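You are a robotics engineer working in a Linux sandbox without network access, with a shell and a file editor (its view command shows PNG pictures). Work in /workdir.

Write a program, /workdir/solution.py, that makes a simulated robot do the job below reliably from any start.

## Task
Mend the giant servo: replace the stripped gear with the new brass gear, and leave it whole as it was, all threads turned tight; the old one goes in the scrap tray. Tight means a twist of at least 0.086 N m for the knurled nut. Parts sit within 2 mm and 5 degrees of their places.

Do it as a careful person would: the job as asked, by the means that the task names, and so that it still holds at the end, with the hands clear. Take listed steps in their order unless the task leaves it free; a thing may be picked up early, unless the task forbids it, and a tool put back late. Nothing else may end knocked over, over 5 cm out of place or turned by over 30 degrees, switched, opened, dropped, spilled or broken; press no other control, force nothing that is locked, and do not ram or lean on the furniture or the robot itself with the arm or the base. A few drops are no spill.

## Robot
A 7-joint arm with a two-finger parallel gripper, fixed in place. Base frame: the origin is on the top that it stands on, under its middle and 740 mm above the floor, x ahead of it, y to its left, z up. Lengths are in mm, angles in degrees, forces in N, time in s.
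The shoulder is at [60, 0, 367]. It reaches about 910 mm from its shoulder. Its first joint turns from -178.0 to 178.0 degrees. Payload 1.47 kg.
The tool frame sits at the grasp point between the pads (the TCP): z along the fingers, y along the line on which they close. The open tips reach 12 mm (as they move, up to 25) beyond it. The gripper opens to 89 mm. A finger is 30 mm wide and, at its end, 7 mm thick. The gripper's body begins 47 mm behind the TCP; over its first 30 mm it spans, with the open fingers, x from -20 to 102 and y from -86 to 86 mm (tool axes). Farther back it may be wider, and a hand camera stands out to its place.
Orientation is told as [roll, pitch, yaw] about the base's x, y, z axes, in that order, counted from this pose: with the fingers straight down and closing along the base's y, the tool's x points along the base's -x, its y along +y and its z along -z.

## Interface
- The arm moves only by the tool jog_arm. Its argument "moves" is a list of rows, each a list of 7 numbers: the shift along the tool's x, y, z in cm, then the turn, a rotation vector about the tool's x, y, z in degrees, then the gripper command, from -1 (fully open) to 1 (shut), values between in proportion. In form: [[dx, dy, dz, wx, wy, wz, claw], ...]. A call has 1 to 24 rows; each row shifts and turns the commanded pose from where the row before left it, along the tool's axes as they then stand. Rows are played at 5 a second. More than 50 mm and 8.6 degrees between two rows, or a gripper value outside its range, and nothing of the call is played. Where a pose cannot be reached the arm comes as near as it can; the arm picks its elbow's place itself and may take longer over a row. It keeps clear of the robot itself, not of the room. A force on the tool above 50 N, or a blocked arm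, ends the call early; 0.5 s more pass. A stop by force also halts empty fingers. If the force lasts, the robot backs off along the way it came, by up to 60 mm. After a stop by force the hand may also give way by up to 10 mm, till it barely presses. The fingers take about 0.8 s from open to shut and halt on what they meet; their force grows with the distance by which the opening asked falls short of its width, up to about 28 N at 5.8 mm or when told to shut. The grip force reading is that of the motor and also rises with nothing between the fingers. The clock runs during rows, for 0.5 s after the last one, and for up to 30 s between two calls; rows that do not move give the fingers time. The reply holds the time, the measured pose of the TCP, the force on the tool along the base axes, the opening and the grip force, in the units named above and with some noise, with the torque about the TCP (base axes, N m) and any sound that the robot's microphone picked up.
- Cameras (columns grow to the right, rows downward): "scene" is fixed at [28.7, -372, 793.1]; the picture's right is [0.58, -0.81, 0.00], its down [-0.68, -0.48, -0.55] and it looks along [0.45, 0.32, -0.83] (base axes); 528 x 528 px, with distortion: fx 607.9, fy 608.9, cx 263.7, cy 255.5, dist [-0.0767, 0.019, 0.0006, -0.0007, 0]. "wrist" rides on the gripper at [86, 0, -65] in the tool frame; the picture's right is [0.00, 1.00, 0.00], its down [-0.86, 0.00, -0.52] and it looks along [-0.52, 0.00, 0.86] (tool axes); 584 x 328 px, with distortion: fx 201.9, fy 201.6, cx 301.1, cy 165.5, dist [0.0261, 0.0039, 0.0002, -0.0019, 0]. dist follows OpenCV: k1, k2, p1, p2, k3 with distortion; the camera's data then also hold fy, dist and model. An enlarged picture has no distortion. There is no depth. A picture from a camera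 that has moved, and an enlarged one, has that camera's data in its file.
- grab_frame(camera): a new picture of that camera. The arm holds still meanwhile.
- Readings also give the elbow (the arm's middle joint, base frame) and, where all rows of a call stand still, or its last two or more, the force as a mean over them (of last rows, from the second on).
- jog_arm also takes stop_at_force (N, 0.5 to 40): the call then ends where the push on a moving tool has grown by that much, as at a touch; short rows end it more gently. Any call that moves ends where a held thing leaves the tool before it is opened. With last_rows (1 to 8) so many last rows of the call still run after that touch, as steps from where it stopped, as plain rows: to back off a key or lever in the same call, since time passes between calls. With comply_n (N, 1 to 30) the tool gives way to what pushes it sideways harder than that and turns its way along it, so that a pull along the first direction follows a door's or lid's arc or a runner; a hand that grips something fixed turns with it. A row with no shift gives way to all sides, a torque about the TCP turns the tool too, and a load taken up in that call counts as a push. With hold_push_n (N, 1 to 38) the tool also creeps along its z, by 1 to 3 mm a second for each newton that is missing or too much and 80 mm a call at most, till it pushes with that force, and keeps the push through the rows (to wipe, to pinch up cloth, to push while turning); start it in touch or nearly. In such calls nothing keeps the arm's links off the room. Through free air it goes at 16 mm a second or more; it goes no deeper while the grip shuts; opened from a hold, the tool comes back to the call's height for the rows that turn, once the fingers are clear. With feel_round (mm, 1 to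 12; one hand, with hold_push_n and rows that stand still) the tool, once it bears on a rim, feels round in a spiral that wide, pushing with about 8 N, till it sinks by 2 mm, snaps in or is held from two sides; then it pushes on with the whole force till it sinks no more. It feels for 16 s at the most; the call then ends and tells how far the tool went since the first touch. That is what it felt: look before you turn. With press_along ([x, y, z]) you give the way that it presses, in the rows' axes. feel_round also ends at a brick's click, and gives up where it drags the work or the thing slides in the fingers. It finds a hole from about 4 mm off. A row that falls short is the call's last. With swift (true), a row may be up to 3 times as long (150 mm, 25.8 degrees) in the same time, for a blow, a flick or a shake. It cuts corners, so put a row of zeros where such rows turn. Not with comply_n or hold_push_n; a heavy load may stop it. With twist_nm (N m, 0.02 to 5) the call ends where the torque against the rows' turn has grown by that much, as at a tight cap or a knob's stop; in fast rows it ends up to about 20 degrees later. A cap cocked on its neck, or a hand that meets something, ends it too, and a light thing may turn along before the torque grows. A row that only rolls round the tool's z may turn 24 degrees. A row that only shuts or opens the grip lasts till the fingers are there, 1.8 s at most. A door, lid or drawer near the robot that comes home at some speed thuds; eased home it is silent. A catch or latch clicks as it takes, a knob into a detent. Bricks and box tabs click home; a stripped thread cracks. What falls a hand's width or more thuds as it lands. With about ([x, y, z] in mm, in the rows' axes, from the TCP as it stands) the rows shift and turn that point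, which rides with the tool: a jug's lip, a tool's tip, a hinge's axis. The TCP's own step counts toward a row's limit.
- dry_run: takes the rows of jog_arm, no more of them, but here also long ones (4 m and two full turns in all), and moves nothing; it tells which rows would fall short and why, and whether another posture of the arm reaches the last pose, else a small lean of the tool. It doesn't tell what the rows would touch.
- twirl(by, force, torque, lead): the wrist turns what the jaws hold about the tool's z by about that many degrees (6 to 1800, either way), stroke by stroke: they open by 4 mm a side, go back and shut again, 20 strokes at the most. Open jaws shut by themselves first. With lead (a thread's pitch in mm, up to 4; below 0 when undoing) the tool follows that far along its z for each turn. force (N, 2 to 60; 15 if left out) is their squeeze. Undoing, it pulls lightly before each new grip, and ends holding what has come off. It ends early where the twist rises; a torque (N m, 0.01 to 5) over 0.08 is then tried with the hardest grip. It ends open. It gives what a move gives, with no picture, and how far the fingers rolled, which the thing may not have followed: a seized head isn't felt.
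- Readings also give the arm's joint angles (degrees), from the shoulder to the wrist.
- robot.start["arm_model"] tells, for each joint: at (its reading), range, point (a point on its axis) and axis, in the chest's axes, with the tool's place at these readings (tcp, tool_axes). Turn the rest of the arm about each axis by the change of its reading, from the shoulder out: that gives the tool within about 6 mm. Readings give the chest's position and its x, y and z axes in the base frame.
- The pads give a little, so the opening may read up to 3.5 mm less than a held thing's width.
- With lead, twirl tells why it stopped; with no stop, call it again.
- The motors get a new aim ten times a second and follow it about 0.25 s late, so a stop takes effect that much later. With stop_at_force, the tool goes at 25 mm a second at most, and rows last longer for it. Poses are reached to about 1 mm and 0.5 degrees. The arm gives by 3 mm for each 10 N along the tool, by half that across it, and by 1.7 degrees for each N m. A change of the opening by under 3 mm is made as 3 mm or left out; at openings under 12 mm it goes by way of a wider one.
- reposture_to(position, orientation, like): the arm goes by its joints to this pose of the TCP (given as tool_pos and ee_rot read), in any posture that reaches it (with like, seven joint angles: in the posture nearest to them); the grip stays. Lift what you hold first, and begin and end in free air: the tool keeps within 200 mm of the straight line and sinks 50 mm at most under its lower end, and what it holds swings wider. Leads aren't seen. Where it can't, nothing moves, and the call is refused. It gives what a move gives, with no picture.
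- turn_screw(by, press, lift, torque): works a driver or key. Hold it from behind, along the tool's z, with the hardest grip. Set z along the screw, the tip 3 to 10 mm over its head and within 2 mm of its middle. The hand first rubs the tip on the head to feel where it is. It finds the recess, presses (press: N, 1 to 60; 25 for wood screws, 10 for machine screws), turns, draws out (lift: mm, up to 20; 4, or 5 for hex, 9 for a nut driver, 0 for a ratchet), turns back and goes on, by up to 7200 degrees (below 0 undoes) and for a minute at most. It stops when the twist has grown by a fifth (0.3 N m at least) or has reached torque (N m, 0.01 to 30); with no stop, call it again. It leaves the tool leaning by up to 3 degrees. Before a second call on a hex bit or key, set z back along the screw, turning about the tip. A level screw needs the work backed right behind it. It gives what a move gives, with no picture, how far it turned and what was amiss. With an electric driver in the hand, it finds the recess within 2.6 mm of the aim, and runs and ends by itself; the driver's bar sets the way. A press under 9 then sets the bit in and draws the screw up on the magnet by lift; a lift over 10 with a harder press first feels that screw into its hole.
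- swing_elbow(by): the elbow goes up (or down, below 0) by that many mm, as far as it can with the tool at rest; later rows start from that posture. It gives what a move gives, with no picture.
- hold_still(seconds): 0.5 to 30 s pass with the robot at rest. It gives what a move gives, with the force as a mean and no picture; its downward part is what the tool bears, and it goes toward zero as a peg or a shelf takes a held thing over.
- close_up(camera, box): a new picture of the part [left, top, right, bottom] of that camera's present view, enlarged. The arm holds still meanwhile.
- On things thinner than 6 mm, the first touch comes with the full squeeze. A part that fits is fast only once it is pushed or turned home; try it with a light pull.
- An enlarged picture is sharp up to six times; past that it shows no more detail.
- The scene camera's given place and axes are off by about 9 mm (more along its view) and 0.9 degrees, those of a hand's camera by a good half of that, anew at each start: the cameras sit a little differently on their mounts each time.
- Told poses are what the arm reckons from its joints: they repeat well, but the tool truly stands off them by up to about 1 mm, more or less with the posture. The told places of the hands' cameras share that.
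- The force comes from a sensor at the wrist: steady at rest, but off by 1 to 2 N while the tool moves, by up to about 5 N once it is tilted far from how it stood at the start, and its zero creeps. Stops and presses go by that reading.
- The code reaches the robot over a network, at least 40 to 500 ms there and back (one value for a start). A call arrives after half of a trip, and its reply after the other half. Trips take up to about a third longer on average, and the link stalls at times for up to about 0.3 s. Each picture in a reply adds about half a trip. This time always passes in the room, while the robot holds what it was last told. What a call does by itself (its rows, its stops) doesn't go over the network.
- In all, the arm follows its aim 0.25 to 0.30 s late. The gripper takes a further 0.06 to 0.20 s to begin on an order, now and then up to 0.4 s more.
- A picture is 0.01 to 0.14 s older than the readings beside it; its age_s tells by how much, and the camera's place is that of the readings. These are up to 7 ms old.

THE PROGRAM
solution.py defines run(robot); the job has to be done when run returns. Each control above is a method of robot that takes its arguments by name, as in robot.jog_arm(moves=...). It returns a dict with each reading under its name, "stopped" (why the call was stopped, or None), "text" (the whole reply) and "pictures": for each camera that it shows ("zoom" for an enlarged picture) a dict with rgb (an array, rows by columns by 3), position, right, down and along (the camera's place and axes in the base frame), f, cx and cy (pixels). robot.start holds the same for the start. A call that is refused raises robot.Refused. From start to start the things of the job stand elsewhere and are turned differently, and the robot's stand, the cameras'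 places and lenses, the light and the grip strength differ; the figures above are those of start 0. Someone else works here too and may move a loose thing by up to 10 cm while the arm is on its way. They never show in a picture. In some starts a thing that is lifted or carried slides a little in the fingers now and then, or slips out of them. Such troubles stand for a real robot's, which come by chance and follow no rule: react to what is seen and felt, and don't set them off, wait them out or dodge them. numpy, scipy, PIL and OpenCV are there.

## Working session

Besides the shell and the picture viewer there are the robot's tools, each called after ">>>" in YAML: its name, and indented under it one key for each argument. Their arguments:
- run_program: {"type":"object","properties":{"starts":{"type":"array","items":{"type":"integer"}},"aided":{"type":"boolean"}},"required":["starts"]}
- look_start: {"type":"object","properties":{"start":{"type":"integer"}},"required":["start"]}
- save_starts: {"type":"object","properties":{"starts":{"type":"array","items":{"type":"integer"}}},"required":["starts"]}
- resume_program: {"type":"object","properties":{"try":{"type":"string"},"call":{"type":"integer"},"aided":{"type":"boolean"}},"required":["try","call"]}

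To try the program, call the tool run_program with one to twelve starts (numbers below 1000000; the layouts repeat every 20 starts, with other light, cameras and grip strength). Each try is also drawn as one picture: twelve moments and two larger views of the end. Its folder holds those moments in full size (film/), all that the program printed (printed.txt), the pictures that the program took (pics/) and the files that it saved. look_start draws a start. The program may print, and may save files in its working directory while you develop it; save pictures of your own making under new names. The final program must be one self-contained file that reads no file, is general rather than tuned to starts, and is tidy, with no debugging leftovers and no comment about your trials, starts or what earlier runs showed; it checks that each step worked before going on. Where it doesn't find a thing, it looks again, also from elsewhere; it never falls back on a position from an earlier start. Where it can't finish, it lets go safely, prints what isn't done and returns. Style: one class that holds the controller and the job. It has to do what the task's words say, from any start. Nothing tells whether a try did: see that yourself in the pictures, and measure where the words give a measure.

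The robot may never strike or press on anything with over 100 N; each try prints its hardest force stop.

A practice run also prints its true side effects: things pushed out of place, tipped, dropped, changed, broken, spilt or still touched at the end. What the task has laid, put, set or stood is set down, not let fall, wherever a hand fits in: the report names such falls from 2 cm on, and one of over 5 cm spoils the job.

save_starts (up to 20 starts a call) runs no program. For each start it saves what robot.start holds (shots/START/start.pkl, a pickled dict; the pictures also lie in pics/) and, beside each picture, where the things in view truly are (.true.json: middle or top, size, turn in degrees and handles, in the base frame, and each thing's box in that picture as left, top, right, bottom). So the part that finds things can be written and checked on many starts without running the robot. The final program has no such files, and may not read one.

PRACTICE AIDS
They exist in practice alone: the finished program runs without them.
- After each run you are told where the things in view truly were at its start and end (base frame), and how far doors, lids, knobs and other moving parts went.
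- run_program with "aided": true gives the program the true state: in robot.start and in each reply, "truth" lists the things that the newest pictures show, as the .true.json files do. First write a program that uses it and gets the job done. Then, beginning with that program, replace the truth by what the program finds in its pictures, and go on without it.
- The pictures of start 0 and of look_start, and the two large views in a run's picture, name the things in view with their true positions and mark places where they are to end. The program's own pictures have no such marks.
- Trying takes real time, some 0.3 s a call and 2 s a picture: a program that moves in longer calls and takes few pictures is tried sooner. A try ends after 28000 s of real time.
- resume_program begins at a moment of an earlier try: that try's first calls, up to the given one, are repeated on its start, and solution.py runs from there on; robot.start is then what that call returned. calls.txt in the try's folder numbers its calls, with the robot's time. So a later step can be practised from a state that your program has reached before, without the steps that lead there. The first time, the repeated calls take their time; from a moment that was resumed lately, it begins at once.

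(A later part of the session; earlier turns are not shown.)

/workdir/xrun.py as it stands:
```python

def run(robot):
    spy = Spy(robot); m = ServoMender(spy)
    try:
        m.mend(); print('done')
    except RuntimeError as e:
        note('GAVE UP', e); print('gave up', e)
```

```bash
cd /workdir && ls && wc -l main.py dev.py xrun.py && cat build.sh && cat main.py
```

```text
__pycache__
build.sh
dev.py
e1.py
e2.py
e3.py
g1.py
g2.py
last.sh
lg.sh
lib0.py
main.py
mont.py
my
pics
runs
shots
show.py
solution.py
start0
t1.py
t2.py
t3.py
t4.py
t5.py
tools.py
v.sh
v0.py
vis.py
x1.py
xrun.py
  902 main.py
   38 dev.py
    7 xrun.py
  947 total
# build.sh [driver]  -> solution.py with dev logging;  build.sh final -> clean file
if [ "$1" = final ]; then grep -v '# DEV$' main.py > solution.py; else cat main.py dev.py ${1:-xrun.py} > solution.py; fi
python3 -m py_compile solution.py
"""Mend the giant servo: open it, swap the stripped gear for the brass one, and close it again.

Lengths are in mm and angles in degrees. A pose is a 4 x 4 matrix in the base frame. A part's
own frame lies in its underside, on its bore. The servo's frame lies on the table under the
threaded post, with x toward the motor gear.
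"""
from types import SimpleNamespace as Record

import cv2
import numpy as np
from numpy.linalg import inv, norm
from scipy.optimize import least_squares, minimize
from scipy.spatial.transform import Rotation

CRUISE = 140.0      # tool height at which a held part clears the servo
HIGH = 300.0        # tool height at which the fingers clear all that stands on the table
JAW_TRAVEL = 89.0
FINGER_REACH = 25.0
STROKE = 150.0      # the wrist turns the nut between plus and minus this angle
PITCH = 0.7
TIGHT = 0.086       # N m
TRIES = 6
SURE = 0.36         # share of a part's edges that must be seen


# ---------------------------------------------------------------------------------- geometry

def frame(place=(0, 0, 0), turn=(0, 0, 0)):
    pose = np.eye(4)
    pose[:3, :3] = Rotation.from_rotvec(np.array(turn, float), degrees=True).as_matrix()
    pose[:3, 3] = place
    return pose


def upright(x, y, z, yaw=0.0):
    return frame((x, y, z), (0, 0, yaw))


def hand_at(x, y, z, yaw):
    """The tool with its fingers straight down."""
    return upright(x, y, z, yaw) @ np.diag([-1.0, 1.0, -1.0, 1.0])


def raised(pose, by):
    return frame((0, 0, by)) @ pose


def apply(pose, points):
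    return np.asarray(points) @ pose[:3, :3].T + pose[:3, 3]


def turn_of(pose):
    return Rotation.from_matrix(pose[:3, :3]).as_rotvec(degrees=True)


def yaw_of(pose):
    return np.degrees(np.arctan2(-pose[0, 1], pose[1, 1]))


def tilt_of(pose):
    return np.degrees(np.arccos(min(1.0, abs(pose[2, 2]))))


def wrap(angle, period=360.0):
    return (angle + period / 2) % period - period / 2


def polar(radius, angle):
    return np.stack([radius * np.cos(np.radians(angle)), radius * np.sin(np.radians(angle))], -1)


def grid(xs, ys, zs):
    return np.stack(np.meshgrid(xs, ys, zs), -1).reshape(-1, 3).astype(float)


def spread(reach, step):
    return np.arange(-np.ceil(reach / step), np.ceil(reach / step) + 1) * step


# ------------------------------------------------------------------------------------ shapes
# A shape is a set of edge elements, each a pair of points close together on an edge.

def outline(corners, z, step):
    corners = np.vstack([corners, corners[:1]])
    run = np.concatenate([[0], np.cumsum(norm(np.diff(corners, axis=0), axis=1))])
    count = max(4, round(run[-1] / step))
    at = (np.arange(count)[:, None] + [0.45, 0.55]) * run[-1] / count
    return np.dstack([np.interp(at, run, corners[:, 0]), np.interp(at, run, corners[:, 1]), np.full_like(at, z)])


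def ring(radius, z, step, centre=(0, 0)):
    return outline(polar(radius, np.arange(0, 360, 2)) + centre, z, step)


def oblong(back, front, side, z, step):
    return outline(np.array([[back, -side], [front, -side], [front, side], [back, side]]), z, step)


def teeth(count, radius, z, slope):
    """The flanks of a gear's teeth, one tooth on the x axis."""
    angles = (np.arange(count)[:, None, None] + np.outer([-1, 1], [0.26 + slope / 10, 0.26 - slope / 10]))
    flanks = polar(np.array([radius - 0.07, radius + 0.07]), angles * 360 / count).reshape(-1, 2, 2)
    return np.dstack([flanks, np.full(flanks.shape[:2], z)])


HORN_HOLES = polar(12.42, np.arange(0, 360, 30))
IDLER_EDGES = np.vstack([ring(1.65, 16, 0.3), teeth(10, 3.55, 16, 0.13), teeth(30, 10.15, 10, 0.1)])


# period: the turn after which a part looks the same. width: its size between the jaws. grip: the tool's
# place in its frame. seat: its place in the servo's frame. entry: the height over the seat at which its bore
# begins to guide it. colour: its red and blue tint and its brightness against the table. grain: how
# coarsely it is searched for.
NUT = Record(name='knurled nut', edges=np.vstack([ring(7.6, 11, 0.8), ring(2.32, 11, 0.3)]),
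             period=0, radius=8, height=11, width=15.3, grip=(0, 0, 27), seat=(0, 0, 82), entry=8,
             colour=(-0.1, 0.25, 0), grain=0.3)
HORN = Record(name='horn', edges=np.vstack([ring(15.87, 8, 1.5)] + [ring(0.77, 8, 0.8, at) for at in HORN_HOLES]),
              period=30, radius=16, height=8, width=31.9, grip=(0, 0, 26.5), seat=(0, 0, 74), entry=16,
              colour=(0.8, 0.2, 0), grain=0.3)
COVER = Record(name='gear cover',
               edges=np.vstack([oblong(-15.2, 48.2, 16.15, 25.5, 2), ring(8.9, 27, 3), ring(4.55, 27, 2)]),
               period=360, radius=36, height=27, width=33.0, grip=(16.5, 0, 35), seat=(0, 0, 46), entry=22,
               colour=(-0.1, 0.25, -1.0), grain=0.7)
OUTPUT = Record(name='output gear',
                edges=np.vstack([ring(2.2, 31, 0.5), ring(3.35, 30.7, 0.7), teeth(34, 12.14, 16, 0.1)]),
                period=360 / 34, radius=13, height=31, width=24.1, grip=(0, 0, 34), seat=(0, 0, 49), entry=41,
                colour=(-0.1, 0.25, 0), grain=0.3)
STRIPPED = Record(name='stripped gear', edges=IDLER_EDGES,
                  period=36, radius=11, height=16, width=20.3, grip=(0, 0, 30.5), seat=(16.6, 0, 49), entry=19,
                  colour=(-0.07, 0.17, 0), grain=0.3)
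BRASS = Record(**{**vars(STRIPPED), 'name': 'brass gear', 'colour': (0.05, -0.45, 0)})
PARTS = (NUT, HORN, COVER, OUTPUT, STRIPPED, BRASS)
HOUSING = Record(edges=np.vstack([oblong(-15.2, 48.2, 16.15, 71.5, 2), oblong(-48, 80, 37.5, 5.7, 4)]),
                 period=360, radius=50, height=72, grain=1.0)
PLATE_BOX = ((-48, -37.5, -9), (80, 37.5, 6))
SERVO_BOXES = (PLATE_BOX, ((-36, -17, -9), (68, 17, 73)), ((-11, -11, -9), (11, 11, 94)))
TRAY = Record(size=(110, 85), level=14, floor=4, low=(-1.2, -0.4), high=(-0.25, 0.3))
BOARD = Record(size=(170, 50), level=7, floor=8, low=(0.085, -0.2), high=(0.35, 0.1))
THREAD_START = 4.2  # the loose nut rests this far over its seat


# ------------------------------------------------------------------------------------ vision

def new_view(picture, correction):
    axes = Rotation.from_matrix(np.stack([picture['right'], picture['down'], picture['along']], 1))
    told = frame(picture['position'], axes.as_rotvec(degrees=True))
    return Record(light=np.log(picture['rgb'].astype(np.float32) + 12), told=told, pose=told @ correction,
                  focal=np.array([picture['f'], picture.get('fy', picture['f'])]),
                  centre=np.array([picture['cx'], picture['cy']]), lens=picture.get('dist'), fields={})


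def project(view, points):
    local = (np.asarray(points) - view.pose[:3, 3]) @ view.pose[:3, :3]
    flat = local[..., :2] / np.maximum(local[..., 2:], 1e-3)
    if view.lens is not None:
        k1, k2, p1, p2 = view.lens[:4]
        square = np.minimum((flat ** 2).sum(-1, keepdims=True), 4.0)
        flat = flat * (1 + k1 * square + k2 * square ** 2 + 2 * (flat @ [p2, p1])[..., None]) + square * [p2, p1]
    return flat * view.focal + view.centre


def on_level(view, pixels, z):
    """Where the rays through these pixels meet the height z."""
    flat = (np.asarray(pixels, float) - view.centre) / view.focal
    if view.lens is not None:
        flat = cv2.undistortPoints(flat.reshape(-1, 1, 2), np.eye(3), np.array(view.lens, float)).reshape(flat.shape)
    rays = np.concatenate([flat, np.ones_like(flat[..., :1])], -1) @ view.pose[:3, :3].T
    return view.pose[:3, 3] + rays * (z - view.pose[2, 3]) / rays[..., 2:]


def scale_at(view, point):
    """Pixels to the mm."""
    return view.focal[0] / max(1.0, (point - view.pose[:3, 3]) @ view.pose[:3, 2])


def sample(image, pixels):
    rows = np.clip(pixels, -9, 9999).astype(np.float32).reshape(-1, pixels.shape[-2], 2)
    values = [cv2.remap(image, rows[k:k + 30000], None, cv2.INTER_LINEAR) for k in range(0, len(rows), 30000)]
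    return np.concatenate(values).reshape(pixels.shape[:-1] + image.shape[2:])


def tint(light):
    """Red and blue against green, which shade leaves nearly alone."""
    return light[..., ::2] - light[..., 1:2]


def edge_field(view, blur):
    """Thin edges as vectors at twice their direction, so that dark on light counts like light on dark."""
    if 0 not in view.fields:
        smooth = cv2.GaussianBlur(view.light, (0, 0), 1.0)
        slope = cv2.Sobel(smooth, -1, 1, 0) + 1j * cv2.Sobel(smooth, -1, 0, 1)
        slope = np.take_along_axis(slope, abs(slope).argmax(2)[..., None], 2)[..., 0]
        noise = max(2.5 * np.median(abs(slope)), 0.05)
        thin = cv2.Canny((1000 * slope.real).astype(np.int16), (1000 * slope.imag).astype(np.int16),
                         1000 * noise, 1500 * noise, L2gradient=True) > 0
        field = thin * np.minimum(1, abs(slope) / (3 * noise)) * np.exp(2j * np.angle(slope))
        view.fields[0] = np.dstack([field.real, field.imag]).astype(np.float32)
    if blur not in view.fields:
        view.fields[blur] = cv2.GaussianBlur(view.fields[0], (0, 0), blur) * np.float32(blur * np.sqrt(2 * np.pi))
    return view.fields[blur]


def match(view, edges, pose, blur, shifts=((0.0, 0.0, 0.0),)):
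    """The share of the edges that a view shows, for each shift of the pose."""
    ends = apply(pose, edges)
    along = np.diff(project(view, ends), axis=1)[:, 0]
    twice = 2 * np.arctan2(along[:, 0], -along[:, 1])
    seen = sample(edge_field(view, blur), project(view, ends.mean(1) + np.asarray(shifts)[:, None]))
    return (seen[..., 0] @ np.cos(twice) + seen[..., 1] @ np.sin(twice)) / len(edges)


def refine(views, shape, pose, free):
    """The best pose near this one, and its match. free: the shifts (0 to 2) and turns (3 to 5) allowed."""
    steps = np.eye(6)[list(free)] * np.repeat([0.25, 15 / shape.radius], 3)

    def moved(amounts):
        change = amounts @ steps
        return frame(change[:3]) @ pose @ frame(turn=change[3:])

    amounts = np.zeros(len(free))
    for blur in (2.5, 1.3):
        best = minimize(lambda a: -sum(match(view, shape.edges, moved(a), blur)[0] for view in views), amounts,
                        method='Nelder-Mead', options={'initial_simplex': amounts + np.eye(len(free) + 1, len(free), -1),
                                                       'xatol': 0.03, 'fatol': 0.001})
        amounts = best.x
    return moved(amounts), -best.fun / len(views)


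def locate(view, shape, guess, reach, lifts=(0.0,), swing=180.0):
    """Search a view for a shape: within reach of a guess, at these lifts and turned by up to swing."""
    scale = scale_at(view, apply(guess, (0, 0, shape.height)))
    blur = max(1.3, round(shape.grain * scale, 1))
    step = 1.4 * blur / scale
    shifts = grid(spread(reach, step), spread(reach, step), lifts)
    found = []
    for turn in spread(min(swing, shape.period / 2), np.degrees(1.3 * step / shape.radius)):
        turned = guess @ upright(0, 0, 0, turn)
        scores = match(view, shape.edges, turned, blur, shifts)
        found.append((scores.max(), frame(shifts[scores.argmax()]) @ turned))
    found.sort(key=lambda entry: -entry[0])
    free = (0, 1, 5) if shape.period else (0, 1)
    return max((refine([view], shape, pose, free) for _, pose in found[:3]), key=lambda entry: entry[1])


def red_spots(view):
    """Red things of the horn's size, each with how much its surroundings look like a wooden top."""
    red, blue = np.moveaxis(tint(view.light), 2, 0)
    mask = cv2.morphologyEx(((red > 0.55) & (blue > -0.35)).astype(np.uint8), cv2.MORPH_CLOSE, np.ones((3, 3)))
    _, _, boxes, centres = cv2.connectedComponentsWithStats(mask)
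    around = np.c_[polar(np.repeat([50, 70, 90], 36), np.arange(108) * 10), np.full(108, -40)]
    spots = []
    for box, centre in zip(boxes[1:], centres[1:]):
        place = on_level(view, centre, 80)
        if 18 < max(box[2:4]) / scale_at(view, place) < 60 and 200 < norm(place[:2]) < 850:
            spots.append((np.median(sample(red - blue, project(view, place + around))), place))
    return spots


def inside(pose, box, points, margin=0.0):
    local = apply(inv(pose), points)
    return ((local > np.subtract(box[0], margin)) & (local < np.add(box[1], margin))).all(-1)


def disc(radius):
    return cv2.getStructuringElement(cv2.MORPH_ELLIPSE, (2 * int(radius) + 1,) * 2)


def hand_points(gap):
    """Points on the underside of the fingers and of the gripper's body, in the tool's frame."""
    fingers = np.vstack([grid(np.linspace(-17, 17, 5), np.outer([-1, 1], gap / 2 + np.linspace(0, 9 + 0.8 * up, 3)).ravel(),
                              [FINGER_REACH - up]) for up in (0, 12, 24, 40)])
    return fingers, grid(np.linspace(-28, 110, 11), np.linspace(-94, 94, 13), [-45])


# --------------------------------------------------------------------------------------- job

class ServoMender:
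    """Drives the arm and the wrist camera through the repair."""

    def __init__(self, robot):
        self.robot = robot
        self.claw = -1.0
        self.sounds = ''
        self.take(robot.start)
        self.correction = np.eye(4)
        self.camera = new_view(robot.start['pictures']['wrist'], self.correction)
        self.mount = inv(self.tool) @ self.camera.told
        self.servo = None       # the servo's frame
        self.survey = []        # wide views from high up
        self.table = None       # the table's colour
        self.homes = {}         # where each part belongs
        self.blocked = []       # hand poses that could not be reached
        self.poses = {}         # where each part was last seen
        self.held = None        # pose of the held part in the tool's frame

    # ------------------------------------------------------------------------------- motion

    def take(self, reply):
        """Keep the readings of a reply."""
        self.reply = reply
        turn = Rotation.from_euler('xyz', reply['ee_rot'], degrees=True).as_rotvec(degrees=True)
        self.tool = frame(reply['tool_pos'], turn) @ hand_at(0, 0, 0, 0)
        self.sounds += str(reply.get('heard', ''))

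    def jog(self, rows, **options):
        """Play rows of a shift (mm) and a turn; false if the arm stopped early."""
        moves = [[float(v) for v in (*np.divide(row[:3], 10), *row[3:], self.claw)] for row in rows]
        for first in range(0, len(moves), 24):
            self.take(self.robot.jog_arm(moves=moves[first:first + 24], **options))
            if self.reply['stopped']:
                return False
        return True

    def set_jaws(self, gap):
< truncated lines 355-629 >
... TRAY)
        level = 6 * inside(self.servo, PLATE_BOX, (*pose[:2, 3], 0))
        for stand, thing in ((board, BOARD), (tray, TRAY)):
            if stand is not None and (abs(apply(inv(stand), pose[:3, 3])[:2]) < np.divide(thing.size, 2)).all():
                level = thing.floor
        pose = upright(*on_level(self.overhead, project(self.overhead, apply(pose, (0, 0, part.height))),
                                 level + part.height)[:2], level, yaw_of(pose))
        outline_points = apply(pose, np.vstack([ring(part.width / 2 + 2, z, 3)[:, 0] for z in (0, part.height)]))
        cv2.fillConvexPoly(self.bare(view), cv2.convexHull(project(view, outline_points).astype(np.int32)), 1.0)
        matched = yaw_of(pose) + self.work_yaw() - yaw_of(self.homes[part.name])
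        place = apply(pose, [part.grip])

        def cost(yaw):
            return (self.crowding(part, place, yaw, [view], board)[0] + abs(wrap(yaw - yaw_of(self.tool))) / 900
                    + abs(wrap(yaw - matched, part.period or 1)) / 300
                    + sum(norm(at - place[0]) < 6 and abs(wrap(yaw - turn, 180)) < 25 for at, turn in self.blocked))

        yaw = min(matched + np.arange(0, 360, 180 if part is COVER else 6), key=cost)
        note('plan', pose, 'board', board, 'tray', tray, 'yaw', wrap(yaw), 'cost', cost(yaw))  # DEV
        return pose, yaw

    def holds(self, part):
        return abs(self.reply['finger_gap'] - part.width) < 3

    def pick(self, part):
        """Find a part, grip it and lift it; false if that failed and has to be tried again."""
        note('=== pick', part.name)  # DEV
        self.set_jaws(part.width + 12)
        pose, yaw = self.find(part), self.work_yaw()
        fitted = self.on_servo(part, pose)
        if fitted:
            pose = upright(*self.homes[part.name][:2, 3], max(part.seat[2], pose[2, 3] - 1), yaw_of(pose))
        else:
            pose, yaw = self.plan_grasp(part, pose)
            self.poses[part.name] = pose
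            x, y, _ = apply(pose, part.grip)
            self.travel(hand_at(x, y, pose[2, 3] + part.height + 38, yaw))
            view = self.zoom(np.array([x, y, pose[2, 3] + 0.7 * part.height]), part.radius + 7)
            pose, score = locate(view, part, pose, 4, swing=6)
            note('near', pose, score, 'both', *refine([view, self.overhead], part, pose, (0, 1, 2, 5)))  # DEV
            if score < SURE:
                return False
        self.poses[part.name] = pose
        if fitted and (part is OUTPUT or part is STRIPPED):
            self.homes[part.name] = upright(*self.homes[part.name][:3, 3], yaw_of(pose))
            self.homes[BRASS.name] = self.homes[STRIPPED.name]
        goal = hand_at(*apply(pose, part.grip), yaw)
        reached = self.move(raised(goal, 6), 5, stop_at_force=4) and self.move(goal, 3, stop_at_force=4)
        if reached:
            self.grip(0)
        if not (reached and self.holds(part)):
            self.blocked.append((goal[:3, 3], yaw))
            self.grip(part.width + 12)
            self.rise_to(CRUISE)
            return False
        self.held = inv(self.tool) @ pose
        self.held[1, 3] = 0
        if fitted and part is NUT:
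            self.unscrew(pose[2, 3] - part.seat[2])
        self.rise_to(self.tool[2, 3] + (part.entry + 3 if fitted else 12), 6)
        self.rise_to(CRUISE)
        return self.inspect(part)

    def lost(self, part):
        """Whether the part has left the fingers; if so it is looked for from where that was noticed."""
        if self.holds(part):
            return False
        note('LOST', part.name)  # DEV
        self.held = None
        return True

    def inspect(self, part):
        """Measure how the part sits in the fingers; false if it is not there."""
        if self.lost(part):
            return False
        view = self.zoom(apply(self.tool @ self.held, (*part.grip[:2], 0.7 * part.height)), part.radius + 8)
        tool = view.told @ inv(self.mount)
        pose, score = locate(view, part, tool @ self.held, 6, swing=4 if part is COVER else 180)
        full, best = refine([view], part, pose, range(6))  # DEV
        note('in hand', part.name, 'was', self.held[:3, 3], 'now', (inv(tool) @ pose)[:3, 3], 'yaw', yaw_of(pose) - yaw_of(tool @ self.held), score, 'full', (inv(tool) @ full)[:3, 3], turn_of(inv(tool) @ full @ inv(inv(tool) @ pose)), best)  # DEV
        if score > SURE:
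            self.held = inv(tool) @ pose
        return True

    def set_down(self, part, hand, level):
        """Lower the held part until it stands on this level, and let go."""
        self.travel(raised(hand, level + 10 - (hand @ self.held)[2, 3]))
        if not self.holds(part):
            return not self.lost(part)
        self.rise_to(self.tool[2, 3] - 18, 1.6, stop_at_force=2.5)
        if self.lost(part):
            return False
        pose = self.tool @ self.held
        note('set down', pose)  # DEV
        self.poses[part.name] = upright(*pose[:2, 3], level, yaw_of(pose))
        self.let_go(part)
        self.rise_to(CRUISE)
        return True

    def let_go(self, part):
        self.grip(part.width + 12)
        self.held = None

    def free_spot(self, part, views):
        """The best hand pose for laying a part down, as far as these views show, and what speaks against it."""
        places = apply(self.servo, grid(spread(180, 12) + 16, spread(180, 12), [part.grip[2]]))
        patch = np.c_[polar(np.repeat(np.linspace(0, part.radius + 22, 5), 24), np.arange(120) * 15), np.zeros(120)]
        ground = places[:, None] * [1, 1, 0]
        faults = 20 * self.unseen(views, ground + patch)
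        for other in PARTS:
            if other is not part and other.name in self.poses and self.poses[other.name][2, 3] < 20:
                middle = apply(self.poses[other.name], other.grip)
                faults += norm((places - middle)[:, :2], axis=1) < part.radius + other.radius + 32
        liking = (norm((places - self.servo[:3, 3])[:, :2], axis=1) + norm((places - self.tool[:3, 3])[:, :2], axis=1)) / 800
        liking += self.unseen(self.survey, ground + patch * 70 / (part.radius + 22))
        options = []
        for turn in (0, 90, -90):
            yaw = self.work_yaw() + turn
            fault = faults + self.crowding(part, places, yaw, views)
            best = np.argmin(fault + liking)
            options.append((fault[best] + liking[best] + abs(turn) / 400, fault[best], hand_at(*places[best, :2], CRUISE, yaw)))
        _, fault, hand = min(options, key=lambda option: option[0])
        note('spot', hand, fault)  # DEV
        return hand, fault

    def park(self, part):
        """Lay the held part on a free patch of the table, which is looked at first."""
        hand, _ = self.free_spot(part, self.survey)
        for _ in range(3):
            self.travel(hand @ frame((-40, 0, 0)))
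            if self.lost(part):
                return False
            hand, fault = self.free_spot(part, [self.wide()])
            if fault < 0.5:
                break
        return self.set_down(part, hand, 0)

    def find_tray(self):
        """The tray's pose, seen from right over it."""
        views = [self.wide()] + self.survey[::-1]
        for turn in (0, 90, -90, 180, None):
            for tray in (self.find_oblong(view, TRAY) for view in views):
                if tray is not None:
                    self.look_over(*tray[:2, 3], 40)
                    view = self.wide()
                    seen = self.find_oblong(view, TRAY)
                    note('tray', tray, seen)  # DEV
                    if seen is not None:
                        return seen, view
                    break
            if turn is not None:
                self.rise_to(HIGH)
                self.move(hand_at(*self.servo[:2, 3], HIGH, self.work_yaw() + turn))
                views = [self.wide()]
        raise RuntimeError('the scrap tray was not found')

    def scrap(self, part):
        """Set the held part down in the tray and see that it lies there."""
        tray, view = self.find_tray()
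        if self.lost(part):
            return False
        place = np.array([[*tray[:2, 3], TRAY.floor + part.grip[2]]])
        yaw = min(yaw_of(self.tool) + np.arange(0, 360, 15), key=lambda yaw: (
            self.crowding(part, place, yaw, [view])[0] + abs(wrap(yaw - yaw_of(self.tool))) / 900))
        return self.set_down(part, hand_at(*tray[:2, 3], CRUISE, yaw), TRAY.floor) and self.in_tray(part)

    def in_tray(self, part):
        tray, _ = self.find_tray()
        view = self.zoom(tray[:3, 3], 55)
        pose, score = locate(view, part, self.poses[part.name], 10)
        note('in tray', pose, score)  # DEV
        return score > SURE and (abs(apply(inv(tray), pose[:3, 3])[:2]) < np.divide(TRAY.size, 2)).all()

    # ------------------------------------------------------------------------------ fitting

    def fitting_pose(self, part):
        """The tool pose that puts the held part in its place, with the hand as near its usual yaw as may be."""
        home = self.homes[part.name]
        spare = wrap(self.work_yaw() - yaw_of(home @ inv(self.held)))
        turn = part.period * round(spare / part.period) if 0 < part.period < 360 else spare * (part.period == 0)
        return home @ upright(0, 0, THREAD_START * (part is NUT), turn) @ inv(self.held)

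    def lower_onto(self, part):
        """Lower the held part onto its pin or post, feeling for it where it catches; true once it is down."""
        goal = self.fitting_pose(part)
        entry = part.entry - THREAD_START * (part is NUT)
        if self.move(raised(goal, entry + 4), 5, stop_at_force=4):
            self.move(raised(goal, entry + 1), 1.6, stop_at_force=4)
        note('aim', (self.tool - goal)[:3, 3], 'yaw', yaw_of(self.tool) - yaw_of(goal))  # DEV
        for attempt in range(4):
            self.rise_to(goal[2, 3] - 2, 1.8, stop_at_force=5 if attempt else 3)
            left = self.tool[2, 3] - goal[2, 3]
            note('down', (self.tool - goal)[:3, 3])  # DEV
            if left < (3.6 if part is COVER else 1.2) or not self.holds(part):
                return self.holds(part)
            if left > entry + 3:
                break
            self.jog([np.zeros(6)] * 8, hold_push_n=5, feel_round=2 + attempt)
        return False

    def fit(self, part):
        """Put the held part in its place on the servo, and see that it sits there."""
        for _ in range(3):
            self.travel(raised(self.fitting_pose(part), 98 - part.seat[2] - THREAD_START * (part is NUT)))
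            if not self.inspect(part):
                return False
            self.poses[part.name] = self.homes[part.name]
            if self.lower_onto(part):
                break
            if self.lost(part):
                return False
            self.rise_to(self.tool[2, 3] + 20, 6)
        else:
            self.park(part)
            return False
        if part is NUT and not self.tighten():
            return False
        self.let_go(part)
        self.rise_to(max(CRUISE - 12, part.seat[2] + part.height + 35))
        pose = self.see_on_servo(part)
        if part is COVER and pose is not None and pose[2, 3] < part.seat[2] + 4.5:
            return self.press_cover()
        return pose is not None and pose[2, 3] < part.seat[2] + 1.5

    def press_cover(self):
        """Press the cover with the shut fingertips until it snaps home."""
        self.set_jaws(0)
        for along, force in ((24, 22), (30, 30), (24, 36)):
            if 'snap' in self.sounds:
                break
            above = hand_at(*apply(self.servo, (along, 0, 72 + FINGER_REACH + 6)), self.work_yaw())
            self.move(raised(above, 22))
            self.move(above, 5, stop_at_force=4)
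            self.rise_to(above[2, 3] - 18, 1.2, stop_at_force=force)
            self.rise_to(CRUISE - 12)
        pose = self.see_on_servo(COVER)
        return 'snap' in self.sounds and pose is not None and pose[2, 3] < COVER.seat[2] + 1.5

    # ------------------------------------------------------------------------------ the nut

    def regrip(self, wrist):
        """Take the nut anew with the wrist at this angle."""
        self.grip(NUT.width + 9)
        self.roll(wrist - self.wrist_angle())
        self.grip(0)

    def comes_free(self):
        """Whether a light pull lifts the nut; if not, the hand goes back down."""
        height = self.tool[2, 3]
        if self.rise_to(height + 6, 1.2, stop_at_force=4):
            return True
        self.rise_to(height)
        return False

    def unscrew(self, lift):
        """Undo the gripped nut, which stands so far over its seat, until it is off its thread."""
        for _ in range(14):
            if lift > THREAD_START - 0.8 and self.comes_free():
                return
            if self.wrist_angle() < -60:
                self.regrip(STROKE)
            turn = self.wrist_angle() + STROKE
            self.roll(-turn, -PITCH * turn / 360)
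            lift += PITCH * turn / 360
        raise RuntimeError('the nut did not come off')

    def twist(self, readings=3):
        """The mean torque that the hand puts on the nut."""
        values = []
        for _ in range(readings):
            self.jog([np.zeros(6)])
            values.append(self.reply['wrist_torque'][2])
        return np.mean(values)

    def tighten(self):
        """Screw the gripped nut down and pull it tight; true once the twist has been measured."""
        lowest = NUT.seat[2] + NUT.grip[2]
        for _ in range(14):
            turn = STROKE - self.wrist_angle()
            sink = np.clip(self.tool[2, 3] - lowest, 0, PITCH * turn / 360)
            if not self.roll(turn, sink, 20, twist_nm=0.07):
                self.grip(NUT.width + 9)
                self.roll(-70 - self.wrist_angle())
                idle = self.twist()
                self.grip(0)
                peak = 0.0
                for _ in range(12):
                    self.roll(11, step=6)
                    peak = max(peak, self.twist() - idle)
                note('twist', peak, idle)  # DEV
                if peak > TIGHT:
                    return True
            self.regrip(-STROKE)
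        self.let_go(NUT)
        return False

    # ------------------------------------------------------------------------------ the job

    def shift(self, part, deliver):
        """Pick a part up and deliver it, beginning anew whenever a check fails."""
        for _ in range(TRIES):
            self.sounds = ''
            if self.pick(part) and deliver(part):
                return
        raise RuntimeError(f'the {part.name} could not be brought to its place')

    def mend(self):
        self.get_bearings()
        for part in (NUT, HORN, COVER, OUTPUT):
            self.shift(part, self.park)
        self.shift(STRIPPED, self.scrap)
        for part in (BRASS, OUTPUT, COVER, HORN, NUT):
            self.shift(part, self.fit)
        self.rise_to(CRUISE + 60)
```

```bash
cd /workdir && cat dev.py xrun.py lg.sh tools.py t5.py; ls runs | tail -20
```

```text
import time as _time
_T0 = _time.time()
def _fmt(a):
    if isinstance(a, np.ndarray) and a.shape == (4, 4):
        return '[%.2f %.2f %.2f | %.1f t%.1f]' % (*a[:3, 3], yaw_of(a), tilt_of(a))
    if isinstance(a, np.ndarray):
        return str(np.round(a, 2).tolist())
    if isinstance(a, (float, np.floating)):
        return '%.3f' % a
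    return str(a)
def note(*a):
    with open('log.txt', 'a') as f:
        print(*map(_fmt, a), file=f)
class Spy:
    def __init__(s, r):
        s._r = r; s.start = r.start; s.Refused = r.Refused; s.n = 0; s.truth = {}; s.see(r.start)
    def see(s, r):
        for t in r.get('truth') or []:
            if 'centre' in t:
                k = (t['centre'], t['yaw'], t['tilt'])
                if s.truth.get(t['name'], {}).get('k') != k:
                    note('        T', t['name'], *k)
                s.truth[t['name']] = dict(t, k=k)
    def __getattr__(s, name):
        def call(**kw):
            r = getattr(s._r, name)(**kw); s.n += 1
            if 'tool_pos' in r and name not in ('grab_frame',):
                ex = {k: v for k, v in r.items() if k in ('heard', 'the tool went since the first touch', 'fingers rolled')}
                o = {k: v for k, v in kw.items() if k != 'moves'}
                note('    #%d' % s.n, r['time'], name[:3], len(kw.get('moves', ())), o or '', r['tool_pos'], r['ee_rot'], 'F', r.get('mean force', r['wrist_force']), 'Tz', r['wrist_torque'][2],
                     'gap', r['finger_gap'], r['finger_force'], 'J7', r['joint angles'][6], ex or '', (r['stopped'] or '')[:110], 'SHORT' if 'short' in r['text'] else '')
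            else:
                note('    #%d' % s.n, name, kw.get('camera', ''), 'real %.0f' % (_time.time() - _T0), r['text'][:300] if name == 'dry_run' else '')
            s.see(r)
            return r
        return call

def run(robot):
    spy = Spy(robot); m = ServoMender(spy)
    try:
        m.mend(); print('done')
    except RuntimeError as e:
        note('GAVE UP', e); print('gave up', e)
# lg.sh run_start [grep -v pattern]
grep -v 'T leaflet\|T small\|T pin\|T motor' runs/$1/log.txt | sed -e 's/\([0-9]\)00 /\1 /g' -e 's/stopped in row/row/' -e 's/the force on the tool changed by as much as was asked.*/FORCE/' -e "s/'stop_at_force'/saf/" | cut -c1-${2:-230}
import json,cv2,numpy as np,glob
def load(f):
    f=f[:-4] if f.endswith('.png') else f
    p=json.load(open(f+'.json'))
    for k in ('position','right','down','along','dist'):
        if k in p: p[k]=np.array(p[k],float)
    p['rgb']=cv2.imread(f+'.png')[:,:,::-1].copy(); p['file']=f
    return p
# offline check of table logic on run 018
import builtins; builtins.note=lambda *a:print(*[np.round(x,1) if isinstance(x,np.ndarray) and x.shape!=(4,4) else (np.round(x[:3,3],1),round(yaw_of(x))) if isinstance(x,np.ndarray) else x for x in a])
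from main import *
from tools import load
import glob,time
np.set_printoptions(suppress=True,precision=2)
for s,fix,sv in ((0,[-2.41,0.73,5.37,-0.09,-0.39,-0.06],(413.8,-53,0,0)),(2,[-0.35,0.02,2.8,-0.2,0.07,-0.51],(399.3,397.4,0,45.5)),(16,[-1.36,-0.7,6.65,0.39,0.25,0.14],(413.6,-202.7,0,0)),(17,[-4.71,-3.12,2.5,0.03,0.22,-0.36],(363.6,-152.5,0,0))):
    m=ServoMender.__new__(ServoMender); m.correction=frame(fix[:3],fix[3:]); m.servo=upright(*sv)
    vs=[new_view(load(f),m.correction) for f in sorted(glob.glob(f'runs/018_start{s}/pics/*wrist.png'))[-4:]]; m.survey=vs[:3]
    around = apply(m.servo, np.c_[polar(np.repeat([70, 95, 120], 36), np.arange(108) * 10), np.zeros(108)])
    colours = np.vstack([sample(view.light, project(view, around)) for view in m.survey])
    m.table = np.median(colours[colours[:, 1] > np.percentile(colours[:, 1], 40)], 0); m.poses={}; m.tool=hand_at(*sv[:2],140,180+sv[3])
    print('==',s,m.table); t=time.time()
    for v in vs:
        note('brass',*[np.array([a*10,*p]) for a,p in m.spots(v,BRASS)[:3]],'tray',m.find_oblong(v,TRAY),'board',m.find_oblong(v,BOARD))
    print(time.time()-t); m.poses['brass gear']=upright(*m.spots(vs[3],BRASS)[0][1],0)
    for p in PARTS[:4]:
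        h,f=m.free_spot(p,m.survey); m.poses[p.name]=upright(*h[:2,3],0,yaw_of(h)+180)@frame((-p.grip[0],0,0)); print('   rel',apply(inv(m.servo),h[:3,3]))
    print(time.time()-t)
007_start12
008_start12
009_start12
010_start12
011_start12
012_start12
013_start12
015_start12
016_start12
017_start12
018_start0
018_start16
018_start17
018_start2
019_start0
019_start1
019_start2
019_start3
019_start4
019_start5
```

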